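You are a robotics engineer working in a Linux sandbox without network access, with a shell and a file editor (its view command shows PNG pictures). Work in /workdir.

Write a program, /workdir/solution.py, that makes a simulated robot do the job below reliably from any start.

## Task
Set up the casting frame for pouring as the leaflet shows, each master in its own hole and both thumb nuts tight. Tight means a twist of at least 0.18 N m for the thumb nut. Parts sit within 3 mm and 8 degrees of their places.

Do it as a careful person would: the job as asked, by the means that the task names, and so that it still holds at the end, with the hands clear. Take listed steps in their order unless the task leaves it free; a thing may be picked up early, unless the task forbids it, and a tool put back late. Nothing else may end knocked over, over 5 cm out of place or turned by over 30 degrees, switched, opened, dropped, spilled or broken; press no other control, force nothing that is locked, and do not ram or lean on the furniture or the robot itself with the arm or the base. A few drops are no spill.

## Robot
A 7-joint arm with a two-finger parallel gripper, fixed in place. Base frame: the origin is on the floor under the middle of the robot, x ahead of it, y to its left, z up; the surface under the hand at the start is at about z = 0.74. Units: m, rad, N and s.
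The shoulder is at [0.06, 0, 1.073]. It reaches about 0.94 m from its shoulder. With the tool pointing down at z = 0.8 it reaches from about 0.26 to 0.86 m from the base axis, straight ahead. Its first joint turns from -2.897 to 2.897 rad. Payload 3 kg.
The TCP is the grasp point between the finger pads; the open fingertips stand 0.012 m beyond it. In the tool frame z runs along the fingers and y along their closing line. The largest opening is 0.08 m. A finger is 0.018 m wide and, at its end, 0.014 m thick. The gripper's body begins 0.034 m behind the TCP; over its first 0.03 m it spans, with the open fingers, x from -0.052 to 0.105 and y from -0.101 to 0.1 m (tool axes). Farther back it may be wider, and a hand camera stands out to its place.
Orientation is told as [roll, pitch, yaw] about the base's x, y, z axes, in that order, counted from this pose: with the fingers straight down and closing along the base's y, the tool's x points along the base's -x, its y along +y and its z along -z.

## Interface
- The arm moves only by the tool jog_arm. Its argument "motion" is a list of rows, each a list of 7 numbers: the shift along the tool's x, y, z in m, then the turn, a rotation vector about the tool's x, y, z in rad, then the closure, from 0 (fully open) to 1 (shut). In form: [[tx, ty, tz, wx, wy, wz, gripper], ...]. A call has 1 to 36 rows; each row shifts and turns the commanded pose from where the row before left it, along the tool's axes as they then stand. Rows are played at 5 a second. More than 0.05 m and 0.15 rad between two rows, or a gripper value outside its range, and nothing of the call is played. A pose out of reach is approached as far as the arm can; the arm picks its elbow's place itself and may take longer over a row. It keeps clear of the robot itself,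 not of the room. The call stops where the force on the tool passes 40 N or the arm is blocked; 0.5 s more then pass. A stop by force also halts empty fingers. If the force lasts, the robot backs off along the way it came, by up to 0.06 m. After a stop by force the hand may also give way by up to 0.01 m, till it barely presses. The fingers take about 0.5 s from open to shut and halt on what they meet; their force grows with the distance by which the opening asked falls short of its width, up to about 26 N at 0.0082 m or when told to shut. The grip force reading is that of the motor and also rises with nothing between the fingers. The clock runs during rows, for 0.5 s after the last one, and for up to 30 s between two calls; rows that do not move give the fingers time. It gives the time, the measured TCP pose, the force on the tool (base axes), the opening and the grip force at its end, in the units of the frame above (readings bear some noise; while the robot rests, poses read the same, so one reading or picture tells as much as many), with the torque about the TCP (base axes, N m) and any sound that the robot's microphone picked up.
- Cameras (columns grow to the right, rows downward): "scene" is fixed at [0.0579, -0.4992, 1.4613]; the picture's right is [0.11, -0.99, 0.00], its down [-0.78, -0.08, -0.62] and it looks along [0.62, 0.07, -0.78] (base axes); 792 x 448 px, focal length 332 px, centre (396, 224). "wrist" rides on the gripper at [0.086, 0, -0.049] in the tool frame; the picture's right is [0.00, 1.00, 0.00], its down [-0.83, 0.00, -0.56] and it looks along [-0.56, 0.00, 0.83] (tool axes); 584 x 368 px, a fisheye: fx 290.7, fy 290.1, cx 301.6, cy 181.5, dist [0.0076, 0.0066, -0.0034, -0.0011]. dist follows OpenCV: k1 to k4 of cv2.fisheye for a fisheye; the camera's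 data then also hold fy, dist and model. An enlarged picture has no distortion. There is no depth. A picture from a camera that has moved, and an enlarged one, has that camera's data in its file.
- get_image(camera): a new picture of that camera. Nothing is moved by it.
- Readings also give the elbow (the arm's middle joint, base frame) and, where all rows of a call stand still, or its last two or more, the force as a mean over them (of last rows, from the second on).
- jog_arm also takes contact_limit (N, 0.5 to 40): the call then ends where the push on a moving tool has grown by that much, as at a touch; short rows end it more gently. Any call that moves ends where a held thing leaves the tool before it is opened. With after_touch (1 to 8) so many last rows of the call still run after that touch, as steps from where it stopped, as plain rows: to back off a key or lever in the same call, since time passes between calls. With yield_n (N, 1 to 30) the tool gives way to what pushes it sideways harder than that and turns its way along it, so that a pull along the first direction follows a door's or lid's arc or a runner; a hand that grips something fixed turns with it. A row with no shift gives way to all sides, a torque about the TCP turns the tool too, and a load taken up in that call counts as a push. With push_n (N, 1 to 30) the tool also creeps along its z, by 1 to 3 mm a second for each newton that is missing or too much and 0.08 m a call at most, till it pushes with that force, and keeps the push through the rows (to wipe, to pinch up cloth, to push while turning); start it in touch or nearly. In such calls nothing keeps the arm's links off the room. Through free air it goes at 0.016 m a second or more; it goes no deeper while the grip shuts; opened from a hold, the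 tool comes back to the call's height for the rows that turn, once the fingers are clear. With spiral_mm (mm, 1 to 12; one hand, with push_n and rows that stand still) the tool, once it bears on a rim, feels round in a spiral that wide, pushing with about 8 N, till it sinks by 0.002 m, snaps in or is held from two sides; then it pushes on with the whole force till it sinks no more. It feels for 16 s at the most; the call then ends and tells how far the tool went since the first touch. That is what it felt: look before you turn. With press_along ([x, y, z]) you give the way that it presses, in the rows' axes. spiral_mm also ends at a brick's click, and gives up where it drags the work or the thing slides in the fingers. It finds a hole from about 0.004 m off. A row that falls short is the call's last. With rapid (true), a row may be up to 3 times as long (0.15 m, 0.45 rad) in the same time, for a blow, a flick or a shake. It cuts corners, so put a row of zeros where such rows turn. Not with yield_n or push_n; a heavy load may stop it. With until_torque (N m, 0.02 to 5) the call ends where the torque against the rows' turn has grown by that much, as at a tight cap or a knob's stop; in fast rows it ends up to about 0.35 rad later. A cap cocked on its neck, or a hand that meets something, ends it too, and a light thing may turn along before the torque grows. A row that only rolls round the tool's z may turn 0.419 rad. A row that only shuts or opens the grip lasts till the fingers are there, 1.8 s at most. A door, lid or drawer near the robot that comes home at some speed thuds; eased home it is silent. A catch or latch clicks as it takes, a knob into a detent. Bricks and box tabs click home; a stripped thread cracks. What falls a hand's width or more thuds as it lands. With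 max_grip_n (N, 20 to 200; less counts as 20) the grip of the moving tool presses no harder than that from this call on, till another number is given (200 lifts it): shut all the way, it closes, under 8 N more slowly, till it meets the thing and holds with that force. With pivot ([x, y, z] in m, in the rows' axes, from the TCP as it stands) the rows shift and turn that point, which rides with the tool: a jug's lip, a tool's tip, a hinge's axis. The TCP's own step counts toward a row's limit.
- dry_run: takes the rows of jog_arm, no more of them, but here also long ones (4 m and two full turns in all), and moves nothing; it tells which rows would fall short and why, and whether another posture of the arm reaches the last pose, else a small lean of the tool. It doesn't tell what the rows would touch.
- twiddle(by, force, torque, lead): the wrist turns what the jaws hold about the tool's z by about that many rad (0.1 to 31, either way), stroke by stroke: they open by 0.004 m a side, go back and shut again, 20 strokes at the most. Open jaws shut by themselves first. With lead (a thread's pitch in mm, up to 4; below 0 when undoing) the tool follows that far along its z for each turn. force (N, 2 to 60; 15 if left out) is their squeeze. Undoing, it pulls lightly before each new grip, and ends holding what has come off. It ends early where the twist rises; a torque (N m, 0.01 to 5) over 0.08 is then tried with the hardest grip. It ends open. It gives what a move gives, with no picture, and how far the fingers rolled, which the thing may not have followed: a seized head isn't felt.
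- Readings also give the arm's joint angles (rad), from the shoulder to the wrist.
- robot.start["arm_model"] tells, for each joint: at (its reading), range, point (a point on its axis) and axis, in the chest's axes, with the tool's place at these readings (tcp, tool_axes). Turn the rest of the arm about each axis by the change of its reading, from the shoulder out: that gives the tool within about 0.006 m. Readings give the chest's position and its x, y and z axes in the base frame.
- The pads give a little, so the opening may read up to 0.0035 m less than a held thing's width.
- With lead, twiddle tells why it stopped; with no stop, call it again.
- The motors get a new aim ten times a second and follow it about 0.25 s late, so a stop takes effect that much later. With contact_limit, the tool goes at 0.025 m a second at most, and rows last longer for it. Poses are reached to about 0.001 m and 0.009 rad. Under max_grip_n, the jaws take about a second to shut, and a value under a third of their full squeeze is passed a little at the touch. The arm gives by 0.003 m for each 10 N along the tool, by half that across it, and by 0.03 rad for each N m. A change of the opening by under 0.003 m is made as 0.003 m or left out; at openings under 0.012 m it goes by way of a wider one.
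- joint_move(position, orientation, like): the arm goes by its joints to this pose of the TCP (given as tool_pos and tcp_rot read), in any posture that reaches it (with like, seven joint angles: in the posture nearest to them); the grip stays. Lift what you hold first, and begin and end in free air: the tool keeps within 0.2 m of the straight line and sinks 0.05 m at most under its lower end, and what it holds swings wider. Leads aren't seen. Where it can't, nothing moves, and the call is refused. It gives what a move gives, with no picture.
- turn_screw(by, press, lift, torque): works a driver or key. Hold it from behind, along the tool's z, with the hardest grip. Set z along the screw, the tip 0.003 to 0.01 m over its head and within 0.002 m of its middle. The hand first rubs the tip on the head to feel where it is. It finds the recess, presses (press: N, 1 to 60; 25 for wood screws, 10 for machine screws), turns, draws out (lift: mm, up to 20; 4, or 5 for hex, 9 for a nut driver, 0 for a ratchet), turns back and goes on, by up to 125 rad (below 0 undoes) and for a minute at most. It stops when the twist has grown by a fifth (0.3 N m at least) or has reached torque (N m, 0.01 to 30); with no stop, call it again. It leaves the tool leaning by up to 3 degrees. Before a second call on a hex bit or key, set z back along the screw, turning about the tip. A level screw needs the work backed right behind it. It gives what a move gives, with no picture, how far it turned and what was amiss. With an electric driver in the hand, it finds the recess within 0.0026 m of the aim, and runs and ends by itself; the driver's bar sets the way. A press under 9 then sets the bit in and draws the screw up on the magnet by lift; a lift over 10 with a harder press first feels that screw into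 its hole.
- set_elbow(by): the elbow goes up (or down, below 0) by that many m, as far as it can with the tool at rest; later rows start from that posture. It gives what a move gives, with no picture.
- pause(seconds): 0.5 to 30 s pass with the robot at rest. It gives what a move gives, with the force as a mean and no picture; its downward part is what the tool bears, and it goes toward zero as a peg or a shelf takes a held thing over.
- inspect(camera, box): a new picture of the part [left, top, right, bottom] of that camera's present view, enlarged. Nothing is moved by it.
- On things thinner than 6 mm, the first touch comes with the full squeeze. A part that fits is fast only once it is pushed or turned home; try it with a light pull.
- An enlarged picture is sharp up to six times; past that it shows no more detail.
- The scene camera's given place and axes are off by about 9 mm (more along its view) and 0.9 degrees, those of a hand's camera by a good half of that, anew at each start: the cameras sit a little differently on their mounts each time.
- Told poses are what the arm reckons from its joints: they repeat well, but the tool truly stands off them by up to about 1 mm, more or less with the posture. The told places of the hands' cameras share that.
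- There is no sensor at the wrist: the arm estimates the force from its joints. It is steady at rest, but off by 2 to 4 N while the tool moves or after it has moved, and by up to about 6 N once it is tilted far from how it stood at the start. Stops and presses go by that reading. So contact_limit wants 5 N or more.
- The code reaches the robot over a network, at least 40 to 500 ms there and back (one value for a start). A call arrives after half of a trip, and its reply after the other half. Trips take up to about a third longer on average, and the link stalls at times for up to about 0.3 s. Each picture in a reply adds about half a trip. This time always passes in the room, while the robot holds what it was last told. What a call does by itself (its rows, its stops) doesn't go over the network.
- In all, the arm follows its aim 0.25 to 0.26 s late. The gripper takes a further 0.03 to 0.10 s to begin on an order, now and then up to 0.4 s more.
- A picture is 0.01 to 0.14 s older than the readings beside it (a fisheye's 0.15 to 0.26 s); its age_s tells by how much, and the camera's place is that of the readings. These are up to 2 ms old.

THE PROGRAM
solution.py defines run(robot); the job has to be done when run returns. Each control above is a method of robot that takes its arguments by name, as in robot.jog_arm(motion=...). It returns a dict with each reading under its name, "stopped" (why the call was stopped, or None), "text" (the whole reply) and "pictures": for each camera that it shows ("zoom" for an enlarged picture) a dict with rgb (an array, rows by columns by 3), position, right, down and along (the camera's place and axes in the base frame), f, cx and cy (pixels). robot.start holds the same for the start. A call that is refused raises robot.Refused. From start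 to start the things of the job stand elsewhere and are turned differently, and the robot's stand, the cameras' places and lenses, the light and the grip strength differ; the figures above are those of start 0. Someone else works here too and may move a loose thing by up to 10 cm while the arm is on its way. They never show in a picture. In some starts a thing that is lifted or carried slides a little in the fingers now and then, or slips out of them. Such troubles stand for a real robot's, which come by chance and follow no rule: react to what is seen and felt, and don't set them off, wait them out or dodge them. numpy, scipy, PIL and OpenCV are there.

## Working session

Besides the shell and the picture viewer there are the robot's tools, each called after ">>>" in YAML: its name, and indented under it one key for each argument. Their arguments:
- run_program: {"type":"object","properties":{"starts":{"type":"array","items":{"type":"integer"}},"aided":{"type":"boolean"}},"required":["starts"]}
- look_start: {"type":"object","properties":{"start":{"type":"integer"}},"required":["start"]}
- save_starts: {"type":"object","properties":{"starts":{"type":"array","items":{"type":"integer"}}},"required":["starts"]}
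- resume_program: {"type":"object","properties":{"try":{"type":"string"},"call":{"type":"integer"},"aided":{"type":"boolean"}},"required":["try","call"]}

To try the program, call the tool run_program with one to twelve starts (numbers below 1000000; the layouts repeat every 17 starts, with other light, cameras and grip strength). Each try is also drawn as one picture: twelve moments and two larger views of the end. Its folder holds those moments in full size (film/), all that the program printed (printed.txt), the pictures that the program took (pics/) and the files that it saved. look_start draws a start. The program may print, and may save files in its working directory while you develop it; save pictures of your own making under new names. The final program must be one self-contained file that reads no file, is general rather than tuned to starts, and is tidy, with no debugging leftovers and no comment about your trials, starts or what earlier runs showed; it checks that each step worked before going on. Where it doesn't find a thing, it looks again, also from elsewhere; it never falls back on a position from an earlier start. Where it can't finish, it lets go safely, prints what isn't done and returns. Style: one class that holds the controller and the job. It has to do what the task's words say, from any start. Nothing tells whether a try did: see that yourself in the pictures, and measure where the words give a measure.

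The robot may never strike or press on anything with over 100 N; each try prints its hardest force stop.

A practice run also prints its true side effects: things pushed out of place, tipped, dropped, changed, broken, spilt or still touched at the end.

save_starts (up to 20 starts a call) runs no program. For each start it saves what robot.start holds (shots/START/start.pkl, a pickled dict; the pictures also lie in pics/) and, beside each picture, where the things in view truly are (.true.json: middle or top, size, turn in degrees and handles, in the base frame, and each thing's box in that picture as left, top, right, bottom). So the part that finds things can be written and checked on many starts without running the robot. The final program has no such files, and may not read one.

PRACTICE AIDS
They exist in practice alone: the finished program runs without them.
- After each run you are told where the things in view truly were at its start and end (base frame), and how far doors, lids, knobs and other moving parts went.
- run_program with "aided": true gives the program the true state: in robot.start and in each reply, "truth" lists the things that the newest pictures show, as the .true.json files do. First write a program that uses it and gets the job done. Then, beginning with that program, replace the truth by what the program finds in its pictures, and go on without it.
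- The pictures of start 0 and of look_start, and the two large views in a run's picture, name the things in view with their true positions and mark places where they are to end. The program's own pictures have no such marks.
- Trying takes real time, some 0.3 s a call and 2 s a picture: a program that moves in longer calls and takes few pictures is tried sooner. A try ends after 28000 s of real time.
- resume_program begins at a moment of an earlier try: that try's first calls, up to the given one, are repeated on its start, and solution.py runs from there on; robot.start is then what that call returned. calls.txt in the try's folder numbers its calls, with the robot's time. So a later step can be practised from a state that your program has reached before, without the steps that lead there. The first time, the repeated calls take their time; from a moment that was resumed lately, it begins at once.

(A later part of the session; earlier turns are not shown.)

>>> run_program:
  starts: [2,7]
  aided: true

```text
start 2: the program ran to its end; ended at 8442 s after 5354 calls; force stops 0; side effects: none; picture: runs/017_start2/film.png
truly, at the start (base frame, m): casting plate middle [0.754, -0.118, 0.794], turned 0.0 degrees; locating cone middle [0.464, -0.407, 0.754], turned -129.0 degrees; owl master middle [0.513, -0.228, 0.77], turned 154.0 degrees; cat master middle [0.583, -0.457, 0.768], turned -13.0 degrees; rabbit master middle [0.764, -0.38, 0.767], turned 102.0 degrees; penguin master middle [0.49, -0.044, 0.767], turned -159.0 degrees; mushroom master middle [0.677, -0.465, 0.765], turned -29.0 degrees; pawn master middle [0.557, -0.1, 0.769], turned 117.0 degrees; locating cone middle [0.868, -0.228, 0.754], turned -2.0 degrees; long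 wall middle [0.691, 0.286, 0.782], turned -85.0 degrees; short wall middle [0.595, 0.278, 0.782], turned -85.0 degrees; long wall middle [0.739, 0.289, 0.782], turned -85.0 degrees; short wall middle [0.643, 0.282, 0.782], turned -85.0 degrees; clamp bar middle [0.802, -0.42, 0.746], turned -98.0 degrees; thumb nut middle [0.767, -0.003, 0.747], turned -49.0 degrees; thumb nut middle [0.574, 0.028, 0.747], turned -119.0 degrees
truly, at the end (base frame, m): casting plate middle [0.668, -0.055, 0.794], turned 4.0 degrees; locating cone middle [0.464, -0.407, 0.754], turned -129.0 degrees; owl master middle [0.513, -0.228, 0.77], turned 154.0 degrees; cat master middle [0.583, -0.457, 0.768], turned -13.0 degrees; rabbit master middle [0.728, -0.377, 0.767], turned 98.0 degrees; penguin master middle [0.49, -0.044, 0.767], turned -159.0 degrees; mushroom master middle [0.677, -0.465, 0.765], turned -29.0 degrees; pawn master middle [0.538, -0.099, 0.769], turned 130.0 degrees; locating cone middle [0.868, -0.228, 0.754], turned -2.0 degrees; long wall middle [0.671, -0.1, 0.785], turned -176.0 degrees; short wall middle [0.747, -0.05, 0.785], turned -86.0 degrees; long wall middle [0.665, -0.01, 0.785], turned -176.0 degrees; short wall middle [0.589, -0.06, 0.785], turned 94.0 degrees; clamp bar middle [0.668, -0.055, 0.827], turned 4.0 degrees; thumb nut middle [0.773, -0.048, 0.84], turned 64.0 degrees; thumb nut middle [0.562, -0.062, 0.84], turned -157.0 degrees
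Trying again: the thumb nuts do not get tight.
Trying again: the thumb nuts do not get tight.
Trying again: the thumb nuts do not get tight.
Trying again: the thumb nuts do not get tight.
Trying again: the thumb nuts do not get tight.
Trying again: the thumb nuts do not get tight.
Trying again: the thumb nuts do not get tight.
Trying again: the thumb nuts do not get tight.
Trying again: the thumb nuts do not get tight.
Trying again: the thumb nuts do not get tight.
Trying again: the thumb nuts do not get tight.
Trying again: the thumb nuts do not get tight.
Trying again: the thumb nuts do not get tight.
Trying again: the thumb nuts do not get tight.
Trying again: the thumb nuts do not get tight.
Trying again: the thumb nuts do not get tight.
Stopped, since there were too many setbacks. Not done: placing the cone, placing the mushroom, placing the penguin, placing the pawn, placing the cone, placing the rabbit, placing the owl, placing the cat, tightening the nuts.

start 7: the program ran to its end; ended at 1394 s after 691 calls; force stops 0; side effects: none; picture: runs/017_start7/film.png
truly, at the start (base frame, m): casting plate middle [0.656, -0.209, 0.794], turned -94.0 degrees; locating cone middle [0.449, -0.32, 0.754], turned 143.0 degrees; owl master middle [0.437, -0.471, 0.77], turned -94.0 degrees; cat master middle [0.468, -0.193, 0.768], turned -139.0 degrees; rabbit master middle [0.808, -0.281, 0.767], turned -177.0 degrees; penguin master middle [0.721, -0.37, 0.767], turned -4.0 degrees; mushroom master middle [0.668, -0.599, 0.752], turned -73.0 degrees; pawn master middle [0.799, -0.13, 0.769], turned -44.0 degrees; locating cone middle [0.805, -0.383, 0.754], turned 156.0 degrees; long wall middle [0.689, 0.101, 0.782], turned -125.0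 degrees; short wall middle [0.61, 0.157, 0.782], turned -125.0 degrees; long wall middle [0.728, 0.073, 0.782], turned -125.0 degrees; short wall middle [0.649, 0.129, 0.782], turned -125.0 degrees; clamp bar middle [0.734, -0.531, 0.746], turned -105.0 degrees; thumb nut middle [0.803, -0.214, 0.747], turned 35.0 degrees; thumb nut middle [0.532, -0.242, 0.747], turned -161.0 degrees
truly, at the end (base frame, m): casting plate middle [0.656, -0.209, 0.794], turned -94.0 degrees; locating cone middle [0.672, -0.264, 0.764], turned -163.0 degrees; owl master middle [0.437, -0.471, 0.77], turned -94.0 degrees; cat master middle [0.468, -0.193, 0.768], turned -139.0 degrees; rabbit master middle [0.808, -0.281, 0.767], turned -177.0 degrees; penguin master middle [0.68, -0.156, 0.777], turned -94.0 degrees; mushroom master middle [0.677, -0.193, 0.774], turned -94.0 degrees; pawn master middle [0.674, -0.228, 0.779], turned 41.0 degrees; locating cone middle [0.842, -0.383, 0.75], turned 87.0 degrees; clamp bar middle [0.734, -0.531, 0.746], turned -105.0 degrees; thumb nut middle [0.803, -0.214, 0.747], turned 35.0 degrees; thumb nut middle [0.532, -0.242, 0.747], turned -161.0 degrees; master holder middle [0.605, -0.455, 0.748], turned -90.0 degrees
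Trying again: the cone slipped out of the fingers.
Trying again: the mushroom slipped out of the fingers.
Trying again: the penguin slipped out of the fingers.
Trying again: the pawn slipped out of the fingers.
Trying again: there is no way to grasp the cone.
Trying again: there is no way to grasp the cone.
Trying again: there is no way to grasp the cone.
Trying again: there is no way to grasp the cone.
Trying again: the cone is not where it was.
Trying again: there is no way to grasp the cone.
Trying again: the cone is not where it was.
Trying again: there is no way to grasp the cone.
Trying again: there is no way to grasp the cone.
Stopped, since the cone could not be put in its place. Not done: placing the cone, placing the rabbit, placing the owl, placing the cat, placing the long wall, placing the long wall, placing the short wall, placing the short wall, placing the clamp bar, placing the thumb nut, placing the thumb nut, tightening the nuts.
```

```bash
cd /workdir; cut -c1-230 runs/017_start2/log.txt | grep -v " lower False\| fit v" | head -150
```

```text
   0.0 #0  EXP 2 namespace(skip=('master',), drop=(), tighten=True, over=0.0)
   1.6 #2  empty_hand 
  37.1 #20  calibrate True n7 mount [1.7 2.3 3.4] [-6.2 -3.9  3.6] plate [754.6 -117.8 740.2 y0.2 t0.0]
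  61.8 #40  fit_plate v17 0.72 moved [-1.6 -0.5 -0.1 y0.0 t0.0]
  61.8 #40  spot_parts leaflet [902.0 -12.9 740.3 y-89.6 t0.0] missing []
  61.8 #40  ===== long wall move 0 8 real 73
 104.4 #49  rake [669.0 -118.7 824.2 y0.3 t0.0] pull [-37.   -0.2   0. ] force [1.1, 0.0, -1.0]
 114.5 #55  fit_plate v20 0.78 moved [3.9 0.8 -0.1 y-0.1 t0.0]
 126.0 #61  fit_anew v23 [738.7 288.8 746.1 y94.3 t0.4] 0.81
 126.0 #61  plan_placing at [ 0.  0. 68.] pitch 0 w 6.0 goal [728.8 -72.2 749.0 y0.2 t0.0]
 141.0 #71  pick width 5.6 force [0.0, 1.3, -1.3] [-0.1  0.  68.5] [ 0.   0.1 -0. ]
 145.8 #73  measure_held [-0.4  0.1 68.6] [-0.  -0.1 -0.1] TRUE d[ 0.3 -0.7  0. ] tilt 1 vs 0
 145.8 #74  fit_plate v28 0.82 moved [-0.3 0.1 0.0 y0.0 t0.0]
 152.5 #79  measure_held [-0.3  0.1 68.6] [-0.   0.  -0.2] TRUE d[ 0.2  0.1 -0.2] tilt 0 vs 0
 152.5 #80  fit_plate v30 0.81 moved [-0.1 -0.2 0.0 y-0.0 t0.0]
 158.3 #83  insert [0.2 -0.3 0.2 y0.2 t0.1]
 162.9 #86  ===== long wall move 1 8 real 136
 172.7 #92  fit_anew v31 [728.8 -73.1 749.2 y0.3 t0.2] 0.92
 172.7 #92  is_home True [0.4 -0.9 0.2 y0.1 t0.2]
 172.7 #92  ===== long wall move 0 9 real 144
 183.0 #98  fit_anew v34 [691.3 285.2 746.2 y94.4 t0.1] 0.86
 183.0 #98  plan_placing at [ 0.  0. 68.] pitch 0 w 6.0 goal [728.7 -163.2 749.0 y0.2 t0.0]
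 197.8 #108  pick width 5.6 force [-0.2, 0.7, -1.9] [-0.1  0.  68. ] [ 0.   0.1 -0. ]
 202.5 #110  measure_held [ 0.1  0.1 68. ] [-0.   0.2 -0.1] TRUE d[ 0.3 -0.4 -0. ] tilt 1 vs 0
 202.5 #111  fit_plate v39 0.78 moved [0.4 -0.0 -0.0 y0.0 t0.0]
 209.4 #116  measure_held [ 0.   0.1 68. ] [-0.   0.2 -0.1] TRUE d[ 1.  -0.2 -0.1] tilt 0 vs 0
 209.4 #117  fit_plate v41 0.82 moved [-0.2 -0.3 -0.1 y-0.0 t0.0]
 215.0 #120  insert [0.1 0.1 -0.1 y-0.1 t0.1]
 219.5 #123  ===== long wall move 1 9 real 183
 229.2 #129  fit_anew v42 [728.6 -163.3 749.3 y0.2 t0.5] 0.91
 229.2 #129  is_home True [-0.3 0.2 0.3 y0.1 t0.5]
 229.2 #129  ===== review
 237.9 #135  fit_plate v45 0.77 moved [0.1 0.2 -0.0 y0.0 t0.0]
 237.9 #135  is_home True [0.5 -0.4 0.8 y0.1 t0.1]
 237.9 #135  is_home True [-0.5 -0.2 0.8 y0.0 t0.6]
 237.9 #135  review ['cone', 'mushroom', 'penguin', 'pawn', 'cone', 'rabbit', 'owl', 'cat']
 237.9 #135  ===== short wall move 0 10 real 198
 249.0 #141  fit_anew v48 [595.7 277.4 745.6 y94.4 t0.2] 0.95
 249.0 #141  plan_placing at [18.8  0.  71.9] pitch 12 w 6.0 goal [808.3 -117.6 749.0 y90.2 t0.0]
 266.8 #151  pick width 5.4 force [-0.6, 0.8, -1.5] [ 3.4  0.  74.9] [  0.  -11.7   0. ]
 271.8 #153  measure_held [ 3.9  0.2 75. ] [ -0.  -11.6  -0.1] TRUE d[ 0.3 -0.4 -0.5] tilt 0 vs 0
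 271.8 #154  fit_plate v53 0.80 moved [0.2 0.2 -0.0 y-0.0 t0.0]
 276.6 #158  measure_held [ 3.9  0.2 75. ] [ -0.  -11.6  -0.1] TRUE d[-0.1 -0.1 -0.8] tilt 1 vs 0
 276.6 #159  fit_plate v55 0.80 moved [0.1 -0.0 -0.1 y0.1 t0.0]
 290.1 #163       ! jog_arm stopped in row 10: the force on the tool changed by as much  force: [-2.3, 2.6, 1.0] wrist_torque: [-0.19, -0.16, 0.14] width: 0.0054
 291.8 #164  rise 49.9
 294.2 #167  measure_held [ 4.4  0.2 74.9] [ -0.  -11.3  -0.2] TRUE d[ 0.6  0.5 -1.2] tilt 2 vs 0
 294.2 #168  fit_plate v57 0.78 moved [0.1 0.2 -0.1 y0.0 t0.0]
 311.2 #172  insert [-1.7 -0.1 -0.6 y-0.0 t0.5]
 315.5 #175  ===== short wall move 1 10 real 264
 325.9 #181  fit_anew v58 [807.9 -117.8 748.4 y90.2 t0.6] 0.85
 325.9 #181  is_home True [-0.6 0.9 -0.6 y0.0 t0.6]
 325.9 #181  ===== short wall move 0 11 real 270
 337.1 #187  fit_anew v61 [643.4 281.3 745.8 y94.4 t0.1] 0.94
 337.1 #187  plan_placing at [18.8  0.  71.9] pitch 12 w 6.0 goal [649.8 -117.7 749.0 y-89.8 t0.0]
 351.4 #197  pick width 5.4 force [0.1, 1.6, -2.5] [ 3.7 -0.  74.3] [ -0.  -11.8  -0. ]
 359.2 #199  measure_held [ 3.4  0.2 74.4] [ -0.  -11.9  -0.1] TRUE d[ 0.1 -0.5 -0.5] tilt 1 vs 0
 364.2 #204  measure_held [ 3.5  0.2 74.4] [ -0.  -11.9  -0.1] TRUE d[-0.1 -0.8  0. ] tilt 0 vs 0
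 381.3 #209  insert [-0.5 0.0 0.3 y0.1 t0.3]
 385.6 #212  ===== short wall move 1 11 real 317
 394.3 #218  fit_anew v69 [650.1 -117.2 748.7 y90.3 t0.3] 0.88
 394.3 #218  is_home True [0.6 0.5 -0.4 y0.3 t0.3]
 394.3 #218  ===== review
 403.3 #224  is_home True [-0.5 -0.4 0.7 y0.1 t0.1]
 403.3 #224  is_home True [-0.0 -0.0 0.7 y0.0 t0.6]
 403.3 #224  is_home True [-0.3 0.8 -0.7 y0.0 t0.3]
 403.3 #224  is_home True [0.0 -0.0 -0.7 y0.2 t0.2]
 403.3 #224  review ['cone', 'mushroom', 'penguin', 'pawn', 'cone', 'rabbit', 'owl', 'cat']
 403.3 #224  ===== clamp bar move 0 12 real 329
 416.0 #230  fit_anew v75 [802.8 -419.6 740.1 y81.8 t0.0] 0.95
 434.8 #239  rake [833.6 -363.4 757.7 y-8.2 t24.0] pull [-24.7   3.5   0. ] force [-0.6, 0.6, -0.7]
 436.7 #241  empty_hand 
 461.4 #261  spot_parts leaflet [902.3 -12.8 740.3 y-89.5 t0.0] missing []
 461.4 #261  ===== clamp bar move 1 12 real 379
 486.2 #267  fit_anew v88 [784.6 -417.3 740.2 y83.6 t0.0] 0.97
 505.9 #276  rake [817.9 -330.4 756.7 y-6.4 t12.0] pull [-24.8   2.8   0. ] force [-0.6, 0.9, -0.4]
 507.7 #278  empty_hand 
 533.0 #298  spot_parts leaflet [902.0 -12.4 740.3 y-89.6 t0.0] missing []
 533.0 #298  ===== clamp bar move 2 12 real 430
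 557.3 #304  fit_anew v101 [767.6 -415.3 740.1 y86.5 t0.0] 0.93
 577.2 #313  rake [792.7 -386.7 756.7 y-3.5 t12.0] pull [-25.    1.5   0. ] force [0.2, 0.6, -0.7]
 579.1 #315  empty_hand 
 603.8 #335  spot_parts leaflet [902.1 -12.7 740.3 y-89.7 t0.0] missing []
 603.8 #335  ===== clamp bar move 3 12 real 484
 632.6 #341  fit_anew v114 [748.5 -414.0 740.0 y86.4 t0.0] 0.85
 632.6 #341  plan_placing at [-12.9  -0.   15.8] pitch 12 w 20.0 goal [729.3 -118.2 821.0 y-179.9 t0.0]
 647.9 #351  pick width 19.6 force [-0.6, 1.8, -4.0] [15.8  0.  12.8] [ 18.6   0.  179. ]
 653.5 #353  measure_held [15.7  0.2 12.7] [ 18.7   0.  178.9] TRUE d[ 0.7 -0.4 -0.1] tilt 0 vs 0
 659.3 #359  measure_held [15.7  0.2 12.6] [ 18.8   0.  178.9] TRUE d[-0.1  0.   0.1] tilt 0 vs 0
 668.3 #363  insert [-0.8 0.1 -0.1 y0.0 t0.1]
 672.3 #366  ===== clamp bar move 4 12 real 528
 682.4 #372  fit_anew v122 [729.2 -117.4 821.3 y0.2 t0.1] 0.84
 682.4 #372  is_home True [0.7 -0.0 0.3 y0.2 t0.1]
 682.4 #372  ===== review
 690.9 #378  is_home True [-0.6 -0.2 -0.1 y0.1 t0.1]
 690.9 #378  is_home True [-0.3 0.1 0.1 y0.1 t0.4]
 690.9 #378  is_home True [0.1 0.5 -0.7 y0.2 t0.6]
 690.9 #378  is_home True [-0.2 0.1 -0.1 y0.2 t0.2]
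 690.9 #378  review ['cone', 'mushroom', 'penguin', 'pawn', 'cone', 'rabbit', 'owl', 'cat']
 690.9 #378  ===== thumb nut move 0 13 real 541
 702.4 #384  fit_anew v128 [574.1 28.1 740.3 y-4.5 t0.0] 0.91
 702.4 #384  plan_placing at [ 0.3  0.1 14. ] pitch 0 w 29.9 goal [623.4 -117.6 833.0 y-15.0 t0.0]
 718.6 #394  pick width 29.0 force [-0.8, 0.2, -1.7] [ 0.1  0.1 14. ] [  0.3   0.1 -15. ]
 721.6 #396  measure_held [-0.   0.4 13.9] [  0.2   0.2 -14.9] TRUE d[ 0.6 -0.8  0.3] tilt 0 vs 0
 728.0 #402  measure_held [-0.1  0.4 13.9] [  0.3   0.2 -14.9] TRUE d[-0.1 -0.6 -0.1] tilt 0 vs 0
 733.2 #406       ! jog_arm stopped in row 8: the force on the tool changed by as much a force: [1.3, 0.1, 0.4] wrist_torque: [-0.11, -0.04, 0.14] width: 0.0286
 733.2 #406  insert [-0.8 0.1 7.5 y0.0 t0.2]
 736.8 #409  ===== thumb nut move 1 13 real 577
 746.4 #415  fit_anew v136 [622.5 -117.2 841.0 y2.0 t0.0] 0.84
 746.4 #415  is_home True [-0.8 0.2 7.9 y0.0 t0.0]
 746.4 #415  ===== thumb nut move 0 14 real 584
 757.7 #421  fit_anew v139 [767.6 -2.6 740.2 y19.7 t0.0] 0.87
 757.7 #421  plan_placing at [-0.1 -0.3 14. ] pitch 0 w 29.9 goal [835.3 -116.5 833.0 y105.2 t0.0]
 775.5 #431  pick width 29.2 force [-1.0, 1.7, -1.9] [ 0.3  0.  14.7] [  0.1  -0.  105.2]
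 780.2 #433  measure_held [ 0.2  0.4 14.7] [  0.2  -0.3 104.9] TRUE d[ 0.  -0.1 -0.1] tilt 0 vs 0
 786.5 #439  measure_held [ 0.3  0.5 14.7] [  0.1  -0.3 105.2] TRUE d[ 0.7 -0.1  0.5] tilt 0 vs 0
 792.5 #443       ! jog_arm stopped in row 11: the force on the tool changed by as much  force: [-1.0, 1.2, 2.0] wrist_torque: [-0.26, -0.23, 0.24] width: 0.0292
 792.5 #443  insert [-0.1 -0.2 7.8 y0.0 t0.3]
 796.2 #446  ===== thumb nut move 1 14 real 622
 807.4 #452  fit_anew v147 [834.6 -117.2 840.5 y129.8 t1.0] 0.82
 807.4 #452  is_home True [-0.3 0.0 7.5 y0.0 t1.0]
 807.4 #452  ===== review
 816.9 #458  is_home True [-0.6 -0.3 -0.2 y0.1 t0.1]
 816.9 #458  is_home True [0.1 0.2 -0.8 y0.1 t0.3]
 816.9 #458  is_home True [-0.4 0.2 -0.2 y0.2 t0.2]
 816.9 #458  is_home True [-0.6 -0.5 7.2 y0.0 t1.3]
 816.9 #458  is_home True [-0.1 -0.1 6.6 y0.0 t1.2]
 816.9 #458  review ['cone', 'mushroom', 'penguin', 'pawn', 'cone', 'rabbit', 'owl', 'cat']
 816.9 #458  ===== tighten_nuts
 822.3 #462  sight_nut [-0.9 0.1 7.9 y-0.0 t0.1] TRUE [('casti', 0.74, 0, 0.0), ('clamp', 0.821, 0, 0.0), ('thumb', 0.84, 0, 37.0), ('thumb', 0.84, 0, -133.0)]
 828.1 #467  sight_nut [-1.2 0.2 7.9 y0.0 t0.4] TRUE [('casti', 0.74, 0, 0.0), ('clamp', 0.821, 0, 0.0), ('thumb', 0.84, 0, 37.0), ('thumb', 0.84, 0, -133.0)]
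 881.7 #469       ! twiddle  force: [-0.3, 0.8, 0.5] wrist_torque: [-0.27, -0.17, 0.08] width: 0.0454 fingers rolled: 12.008
 882.5 #471  sight_nut [-1.8 0.4 5.8 y-0.0 t0.5] TRUE [('casti', 0.74, 0, 0.0), ('clamp', 0.821, 0, 0.0), ('thumb', 0.84, 0, 37.0), ('thumb', 0.838, 0, -100.0)]
 926.5 #473       ! twiddle  force: [0.1, 0.2, 0.5] wrist_torque: [-0.1, -0.09, 0.07] width: 0.0454 fingers rolled: 12.008
 927.3 #475  sight_nut [-0.1 0.6 2.8 y0.0 t0.3] TRUE [('casti', 0.74, 0, 0.0), ('clamp', 0.821, 0, 0.0), ('thumb', 0.84, 0, 37.0), ('thumb', 0.836, 0, -68.0)]
 968.6 #477       ! twiddle  force: [-1.1, 0.2, 0.3] wrist_torque: [-0.1, -0.2, -0.05] width: 0.0455 fingers rolled: 8.674
 969.9 #479  sight_nut [-0.3 0.8 1.1 y0.0 t0.3] TRUE [('casti', 0.74, 0, 0.0), ('clamp', 0.821, 0, 0.0), ('thumb', 0.84, 0, 37.0), ('thumb', 0.834, 0, 154.0)]
 977.5 #484  sight_nut [-1.4 0.7 7.9 y-0.0 t0.4] TRUE [('casti', 0.74, 0, 0.0), ('clamp', 0.821, 0, 0.0), ('thumb', 0.84, 0, 37.0), ('thumb', 0.834, 0, 154.0)]
 982.9 #489  sight_nut [-1.5 0.7 8.0 y0.0 t0.6] TRUE [('casti', 0.74, 0, 0.0), ('clamp', 0.821, 0, 0.0), ('thumb', 0.84, 0, 37.0), ('thumb', 0.834, 0, 154.0)]
1034.5 #491       ! twiddle  force: [-0.1, 0.4, 0.0] wrist_torque: [-0.1, -0.07, 0.13] width: 0.0446 fingers rolled: 12.008
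1035.8 #493  sight_nut [-2.0 0.1 5.5 y-0.0 t0.7] TRUE [('casti', 0.74, 0, 0.0), ('clamp', 0.821, 0, 0.0), ('thumb', 0.838, 0, 68.0), ('thumb', 0.834, 0, 154.0)]
1088.4 #495       ! twiddle  force: [-1.0, 0.8, 0.5] wrist_torque: [-0.27, -0.13, 0.09] width: 0.0446 fingers rolled: 12.008
1089.7 #497  sight_nut [-1.5 -0.2 3.0 y-0.0 t0.3] TRUE [('casti', 0.74, 0, 0.0), ('clamp', 0.821, 0, 0.0), ('thumb', 0.835, 0, 101.0), ('thumb', 0.834, 0, 154.0)]
1131.0 #499       ! twiddle  force: [-0.7, 1.5, 0.4] wrist_torque: [-0.39, -0.21, 0.15] width: 0.0446 fingers rolled: 9.529
1131.8 #501  sight_nut [-1.8 0.2 1.3 y-0.0 t0.6] TRUE [('casti', 0.74, 0, 0.0), ('clamp', 0.821, 0, 0.0), ('thumb', 0.834, 0, -85.0), ('thumb', 0.834, 0, 154.0)]
1139.1 #506  sight_nut [-1.4 0.9 1.4 y-0.0 t0.2] TRUE [('casti', 0.74, 0, 0.0), ('clamp', 0.821, 0, 0.0), ('thumb', 0.834, 0, -85.0), ('thumb', 0.834, 0, 154.0)]
1155.8 #513       ! jog_arm  force: [0.1, 0.4, 0.0] wrist_torque: [-0.1, -0.16, -0.14] width: 0.0292
1158.9 #515  twist_nut -0.340
1164.4 #519  sight_nut [-1.8 0.9 1.2 y-0.0 t0.7] TRUE [('casti', 0.74, 0, 0.0), ('clamp', 0.821, 0, 0.0), ('thumb', 0.834, 0, -85.0), ('thumb', 0.834, 0, 56.0)]
1181.1 #526       ! jog_arm  force: [1.8, 1.8, 0.8] wrist_torque: [-0.05, -0.23, 0.03] width: 0.0288
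```

```bash
cd /workdir && cut -c1-200 runs/017_start7/log.txt | grep -v " lower False\| fit v\|fit_plate" | head -170
```

```text
   0.0 #0  EXP 7 namespace(skip=('wall', 'bar', 'nut'), drop=('master',), tighten=False, over=0.0)
   1.7 #2  empty_hand 
  40.9 #22  calibrate True n8 mount [ -2.5  -1.8 -10.2] [-5.3  3.7 -2.5] plate [656.8 -209.7 740.1 y-94.2 t0.0]
  65.8 #42  spot_parts leaflet [865.7 -251.0 740.1 y-93.6 t0.0] missing []
  65.8 #42  ===== cone move 0 0 real 84
 108.0 #48  fit_anew v21 [806.3 -383.7 740.1 y9.3 t0.0] 0.82
 108.0 #48  plan_placing at [-2.7  2.7 23.8] pitch 24 w 19.7 goal [671.6 -265.0 750.1 y-4.2 t0.0]
 126.3 #58  pick width 18.5 force [1.8, -0.3, -0.8] [ 5.5  0.  23. ] [ 9.6 22.9 44.5]
 129.2 #59  rise 123.0
 130.7 #60  DROPPING cone
 135.6 #62  SETBACK in advance the cone slipped out of the fingers
 139.1 #64  empty_hand 
 165.8 #84  spot_parts leaflet [865.5 -251.2 740.1 y-93.5 t0.1] missing []
 165.8 #84  ===== cone move 1 0 real 177
 206.4 #90  fit_anew v35 [450.0 -321.0 740.5 y-14.1 t0.0] 0.85
 206.4 #90  plan_placing at [-0.  -0.  20.1] pitch 0 w 19.7 goal [671.6 -264.8 750.1 y40.9 t0.0]
 223.7 #100  pick width 18.8 force [1.3, 0.2, -0.4] [-0.2  0.1 20.1] [ 0.2 -0.1 14.9]
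 227.8 #102  measure_held [-0.7  0.2 20.5] [ 0.7 -0.1 14.5] TRUE d[ 1.2  1.1 -0.5] tilt 0 vs 1
 234.6 #108  measure_held [-0.8  0.2 20.5] [ 0.6 -0.8 16.3] TRUE d[ 1.7  1.5 -0. ] tilt 0 vs 1
 240.7 #112  insert [0.6 0.0 -0.3 y0.0 t0.2]
 246.1 #115  ===== cone move 2 0 real 226
 255.2 #121  fit_anew v43 [672.7 -264.7 750.6 y-95.3 t1.0] 0.79
 255.2 #121  is_home True [0.1 -0.6 0.5 y-0.0 t1.0]
 255.2 #121  ===== mushroom move 0 1 real 233
 268.4 #127  fit_anew v46 [692.2 -601.6 749.4 y-71.6 t84.3] 0.85
 268.4 #127  plan_parking mushroom at [ 6.   2.3 45.8] pitch 55 w 25.9 goal [368.0 -602.0 740.1 y-0.0 t0.0]
 285.6 #137  pick width 24.1 force [1.7, 1.6, -0.1] [-33.6  -0.1  31.8] [  9.9 -54.5 -19.6]
 291.4 #139  measure_held [-34.1  -1.5  31.3] [  7.8 -55.5 -19.3] TRUE d[ 1.8  1.2 -0.2] tilt 3 vs 2
 298.8 #143       ! jog_arm stopped in row 9: the force on the tool changed by as much a force: [1.8, -1.8, -0.6] wrist_torque: [-0.04, 0.26, -0.27] width: 0.0241
 303.3 #146  set_down 
 303.3 #146  ===== mushroom move 1 1 real 262
 314.1 #152  fit_anew v51 [367.0 -602.8 740.3 y-0.3 t0.2] 0.80
 314.1 #152  plan_placing at [-0.1 -0.1 43.4] pitch 0 w 26.0 goal [678.6 -192.9 750.1 y-94.2 t0.0]
 334.0 #162  pick width 23.8 force [2.2, -0.1, -1.0] [ 0.2  0.1 43.8] [  0.    0.1 -45. ]
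 336.7 #163  rise 116.4
 338.2 #164  DROPPING mushroom
 342.7 #166  SETBACK in advance the mushroom slipped out of the fingers
 345.9 #168  empty_hand 
 375.6 #188  spot_parts leaflet [865.6 -251.4 740.1 y-93.5 t0.1] missing []
 375.6 #188  ===== mushroom move 2 1 real 317
 405.3 #194  fit_anew v65 [347.2 -592.8 749.7 y-46.1 t85.7] 0.86
 405.3 #194  plan_parking mushroom at [ 5.8 -8.  17.3] pitch 34 w 19.8 goal [404.0 -334.0 740.1 y-105.0 t0.0]
 429.4 #204  pick width 19.6 force [1.2, -1.0, -1.7] [ 1.9 -0.  20.3] [ -36.8   18.9 -121.3]
 434.8 #206  measure_held [ 2.  0. 20.] [ -38.1   20.5 -120.6] TRUE d[ 0.8 -0.1  0.2] tilt 1 vs 2
 442.7 #211       ! jog_arm stopped in row 8: the force on the tool changed by as much a force: [2.2, 2.0, 2.0] wrist_torque: [-0.22, 0.17, 0.13] width: 0.0196
 447.7 #214  set_down 
 447.7 #214  ===== mushroom move 3 1 real 360
 456.7 #220  fit_anew v70 [404.4 -334.2 740.2 y-105.3 t0.2] 0.82
 456.7 #220  plan_placing at [ 0.   0.2 43.4] pitch 0 w 26.0 goal [676.5 -193.2 750.1 y-94.1 t0.0]
 474.4 #230  pick width 23.8 force [1.0, 0.5, 0.6] [-0.1  0.1 43. ] [  0.1   0.2 -75.2]
 478.9 #232  measure_held [-0.  -0.  42.9] [ -0.1  -0.  -74.7] TRUE d[2.1 0.  0.4] tilt 1 vs 0
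 485.5 #238  measure_held [-0.   0.  42.9] [ -0.1   0.  -74.7] TRUE d[ 2.1 -0.1  0.3] tilt 1 vs 0
 491.2 #242  insert [0.0 0.3 0.3 y0.1 t0.1]
 496.2 #245  ===== mushroom move 4 1 real 395
 506.3 #251  fit_anew v78 [678.0 -192.8 750.2 y-95.0 t1.1] 0.87
 506.3 #251  is_home True [-0.6 -0.6 0.1 y-0.8 t1.1]
 506.3 #251  ===== penguin move 0 2 real 402
 518.0 #257  fit_anew v81 [722.0 -372.0 740.1 y-4.4 t0.0] 0.94
 518.0 #257  plan_placing at [-2.2  0.9 27.3] pitch 0 w 25.9 goal [681.2 -157.5 750.1 y-94.2 t0.0]
 536.8 #267  pick width 24.9 force [1.9, 0.8, 0.9] [-2.  -0.3 27. ] [ 0.   0.1 14.8]
 539.5 #268  rise 118.7
 540.5 #269  DROPPING penguin
 545.0 #271  SETBACK in advance the penguin slipped out of the fingers
 548.3 #273  empty_hand 
 577.6 #293  spot_parts leaflet [865.6 -251.4 740.1 y-93.5 t0.1] missing []
 577.6 #293  ===== penguin move 1 2 real 462
 607.7 #299  fit_anew v95 [721.2 -368.5 740.4 y-4.4 t0.0] 0.89
 607.7 #299  plan_placing at [-2.2  0.9 27.3] pitch 0 w 25.9 goal [679.7 -157.6 750.1 y-94.2 t0.0]
 626.0 #309  pick width 24.9 force [2.1, 1.3, -0.7] [-2.5 -0.3 26.9] [-0.1 -0.  14.7]
 630.8 #311  measure_held [-2.4 -0.3 26.8] [-0.   0.1 14.9] TRUE d[ 1.7 -0.7  0.9] tilt 0 vs 0
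 637.7 #317  measure_held [-2.5 -0.3 26.8] [-0.3 -0.  14.4] TRUE d[ 1.3 -0.8  0.8] tilt 0 vs 0
 643.6 #321  insert [-0.3 0.3 0.3 y-0.2 t0.2]
 648.9 #324  ===== penguin move 2 2 real 502
 658.4 #330  fit_anew v103 [680.6 -156.8 750.4 y-93.7 t0.1] 0.93
 658.4 #330  is_home True [-1.2 0.2 0.3 y0.4 t0.1]
 658.4 #330  ===== pawn move 0 3 real 510
 669.5 #336  fit_anew v106 [799.8 -130.5 740.3 y11.9 t0.0] 0.95
 669.5 #336  plan_placing at [ 0.1 -0.  56.2] pitch 0 w 13.9 goal [675.1 -229.8 750.1 y55.9 t0.0]
 687.4 #346  pick width 13.7 force [2.3, 0.9, 0.0] [ 0.6 -0.1 56.3] [-0.1  0.4 -0.1]
 690.2 #347  rise 115.6
 691.6 #348  DROPPING pawn
 696.3 #350  SETBACK in advance the pawn slipped out of the fingers
 699.2 #352  empty_hand 
 729.6 #372  spot_parts leaflet [865.4 -250.9 740.1 y-93.6 t0.0] missing []
 729.6 #372  ===== pawn move 1 3 real 571
 759.0 #378  fit_anew v120 [779.1 -141.7 755.0 y-36.2 t99.1] 0.88
 759.0 #378  plan_parking pawn at [ 2.2 10.3 14.9] pitch 76 w 24.8 goal [419.1 -331.5 741.6 y-91.0 t24.0]
 781.2 #388  pick width 23.2 force [1.2, 1.5, 0.5] [-11.5  -0.   14.2] [ 51.4 -62.9 -66. ]
 787.6 #390  measure_held [-11.5   0.3  14.1] [ 52.4 -62.3 -65.1] TRUE d[1.9 0.9 1.2] tilt 24 vs 24
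 795.3 #395       ! jog_arm stopped in row 8: the force on the tool changed by as much a force: [3.3, -0.3, 0.0] wrist_torque: [0.03, 0.22, 0.02] width: 0.0232
 803.7 #399  set_down 
 803.7 #399  ===== pawn move 2 3 real 614
 814.3 #405  fit_anew v125 [421.5 -332.2 740.1 y12.1 t0.1] 0.70
 814.3 #405  plan_placing at [ 0.1 -0.1 56.2] pitch 0 w 13.9 goal [674.2 -228.7 750.1 y100.8 t0.0]
 831.4 #415  pick width 14.0 force [2.1, -1.0, -0.4] [ 0.3  0.3 56. ] [ 0.3 -0.2 45.2]
 836.0 #417  measure_held [ 0.4  2.3 56. ] [ 2.5 -1.2 45.1] TRUE d[0.3 0.7 0.3] tilt 2 vs 2
 842.9 #423  measure_held [ 0.3  2.1 55.9] [ 2.3 -1.4 45.5] TRUE d[0.5 0.9 0.4] tilt 0 vs 0
 848.7 #427  insert [-0.0 -0.5 0.2 y0.0 t0.5]
 853.3 #430  ===== pawn move 3 3 real 651
 862.4 #436  fit_anew v133 [675.2 -229.1 750.0 y-11.5 t0.1] 0.96
 862.4 #436  is_home True [-0.1 -0.6 -0.0 y0.0 t0.1]
 862.4 #436  ===== cone move 0 4 real 658
 874.0 #442  fit_anew v136 [856.3 -384.4 750.0 y-93.3 t88.8] 0.87
 874.0 #442  plan_parking cone None
 874.0 #442  SETBACK in advance there is no way to grasp the cone
 877.4 #444  empty_hand 
 903.0 #464  spot_parts leaflet [865.4 -251.1 740.1 y-93.5 t0.1] missing []
 903.0 #464  ===== cone move 1 4 real 703
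 933.0 #470  fit_anew v149 [857.7 -383.7 750.7 y-88.6 t92.2] 0.58
 933.0 #470  plan_parking cone None
 933.0 #470  SETBACK in advance there is no way to grasp the cone
 935.9 #472  empty_hand 
 962.5 #492  spot_parts leaflet [865.7 -250.9 740.1 y-93.6 t0.0] missing []
 962.5 #492  ===== cone move 2 4 real 757
 994.3 #498  fit_anew v162 [856.6 -384.3 749.8 y-92.5 t89.6] 0.81
 994.3 #498  plan_parking cone None
 994.3 #498  SETBACK in advance there is no way to grasp the cone
 997.3 #500  empty_hand 
1024.0 #520  spot_parts leaflet [865.7 -251.3 740.1 y-93.4 t0.1] missing []
1024.0 #520  ===== cone move 3 4 real 809
1054.5 #526  fit_anew v175 [856.7 -384.4 749.2 y-93.4 t88.4] 0.82
1054.5 #526  plan_parking cone None
1054.5 #526  SETBACK in advance there is no way to grasp the cone
1057.3 #528  empty_hand 
1082.7 #548  spot_parts leaflet [865.3 -251.4 740.1 y-93.5 t0.0] missing []
1082.7 #548  ===== cone move 4 4 real 858
1110.3 #554  fit_anew v188 [842.4 -387.6 740.8 y-25.8 t22.6] 0.48
1110.3 #554  SETBACK in advance the cone is not where it was
1112.5 #556  empty_hand 
1138.9 #576  spot_parts leaflet [865.4 -251.6 740.1 y-93.4 t0.1] missing []
1138.9 #576  ===== cone move 5 4 real 910
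1169.2 #582  fit_anew v201 [856.4 -384.1 750.8 y-91.8 t91.2] 0.84
1169.2 #582  plan_parking cone None
1169.2 #582  SETBACK in advance there is no way to grasp the cone
1172.1 #584  empty_hand 
1197.9 #604  spot_parts leaflet [865.5 -251.5 740.1 y-93.6 t0.0] missing []
1197.9 #604  ===== cone move 6 4 real 966
1220.8 #605  travel miss [ 2.4 -2.  -0. ] [-0.668, 1.031, 0.698, 1.133, -0.574, 1.105, -0.634]
1228.7 #610  fit_anew v214 [880.6 -145.1 743.4 y20.0 t28.0] 0.29
1228.7 #610  SETBACK in advance the cone is not where it was
1231.0 #612  empty_hand 
1237.3 #613  travel miss [-1.6  2.4 -1.9] [-1.274, 0.098, 0.218, 2.19, -0.021, 1.077, 0.014]
1258.3 #632  spot_parts leaflet [865.8 -251.4 740.1 y-93.5 t0.1] missing []
1258.3 #632  ===== cone move 7 4 real 1017
1288.2 #638  fit_anew v227 [856.2 -384.4 750.0 y-93.3 t89.1] 0.88
1288.2 #638  plan_parking cone None
1288.2 #638  SETBACK in advance there is no way to grasp the cone
1291.1 #640  empty_hand 
1317.4 #660  spot_parts leaflet [865.7 -251.4 740.1 y-93.5 t0.1] missing []
1317.4 #660  ===== cone move 8 4 real 1068
1346.3 #666  fit_anew v240 [856.5 -384.4 749.7 y-92.8 t88.8] 0.88
1346.3 #666  plan_parking cone None
1346.3 #666  SETBACK in advance there is no way to grasp the cone
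1349.4 #668  empty_hand 
1374.9 #688  spot_parts leaflet [865.3 -251.3 740.1 y-93.6 t0.1] missing []
1374.9 #688  ===== cone move 9 4 real 1118
1374.9 #688  ===== stand_clear
1393.2 #690  empty_hand 
1394.4 #691  stand_clear 
1394.4 #691  END real 1125
```

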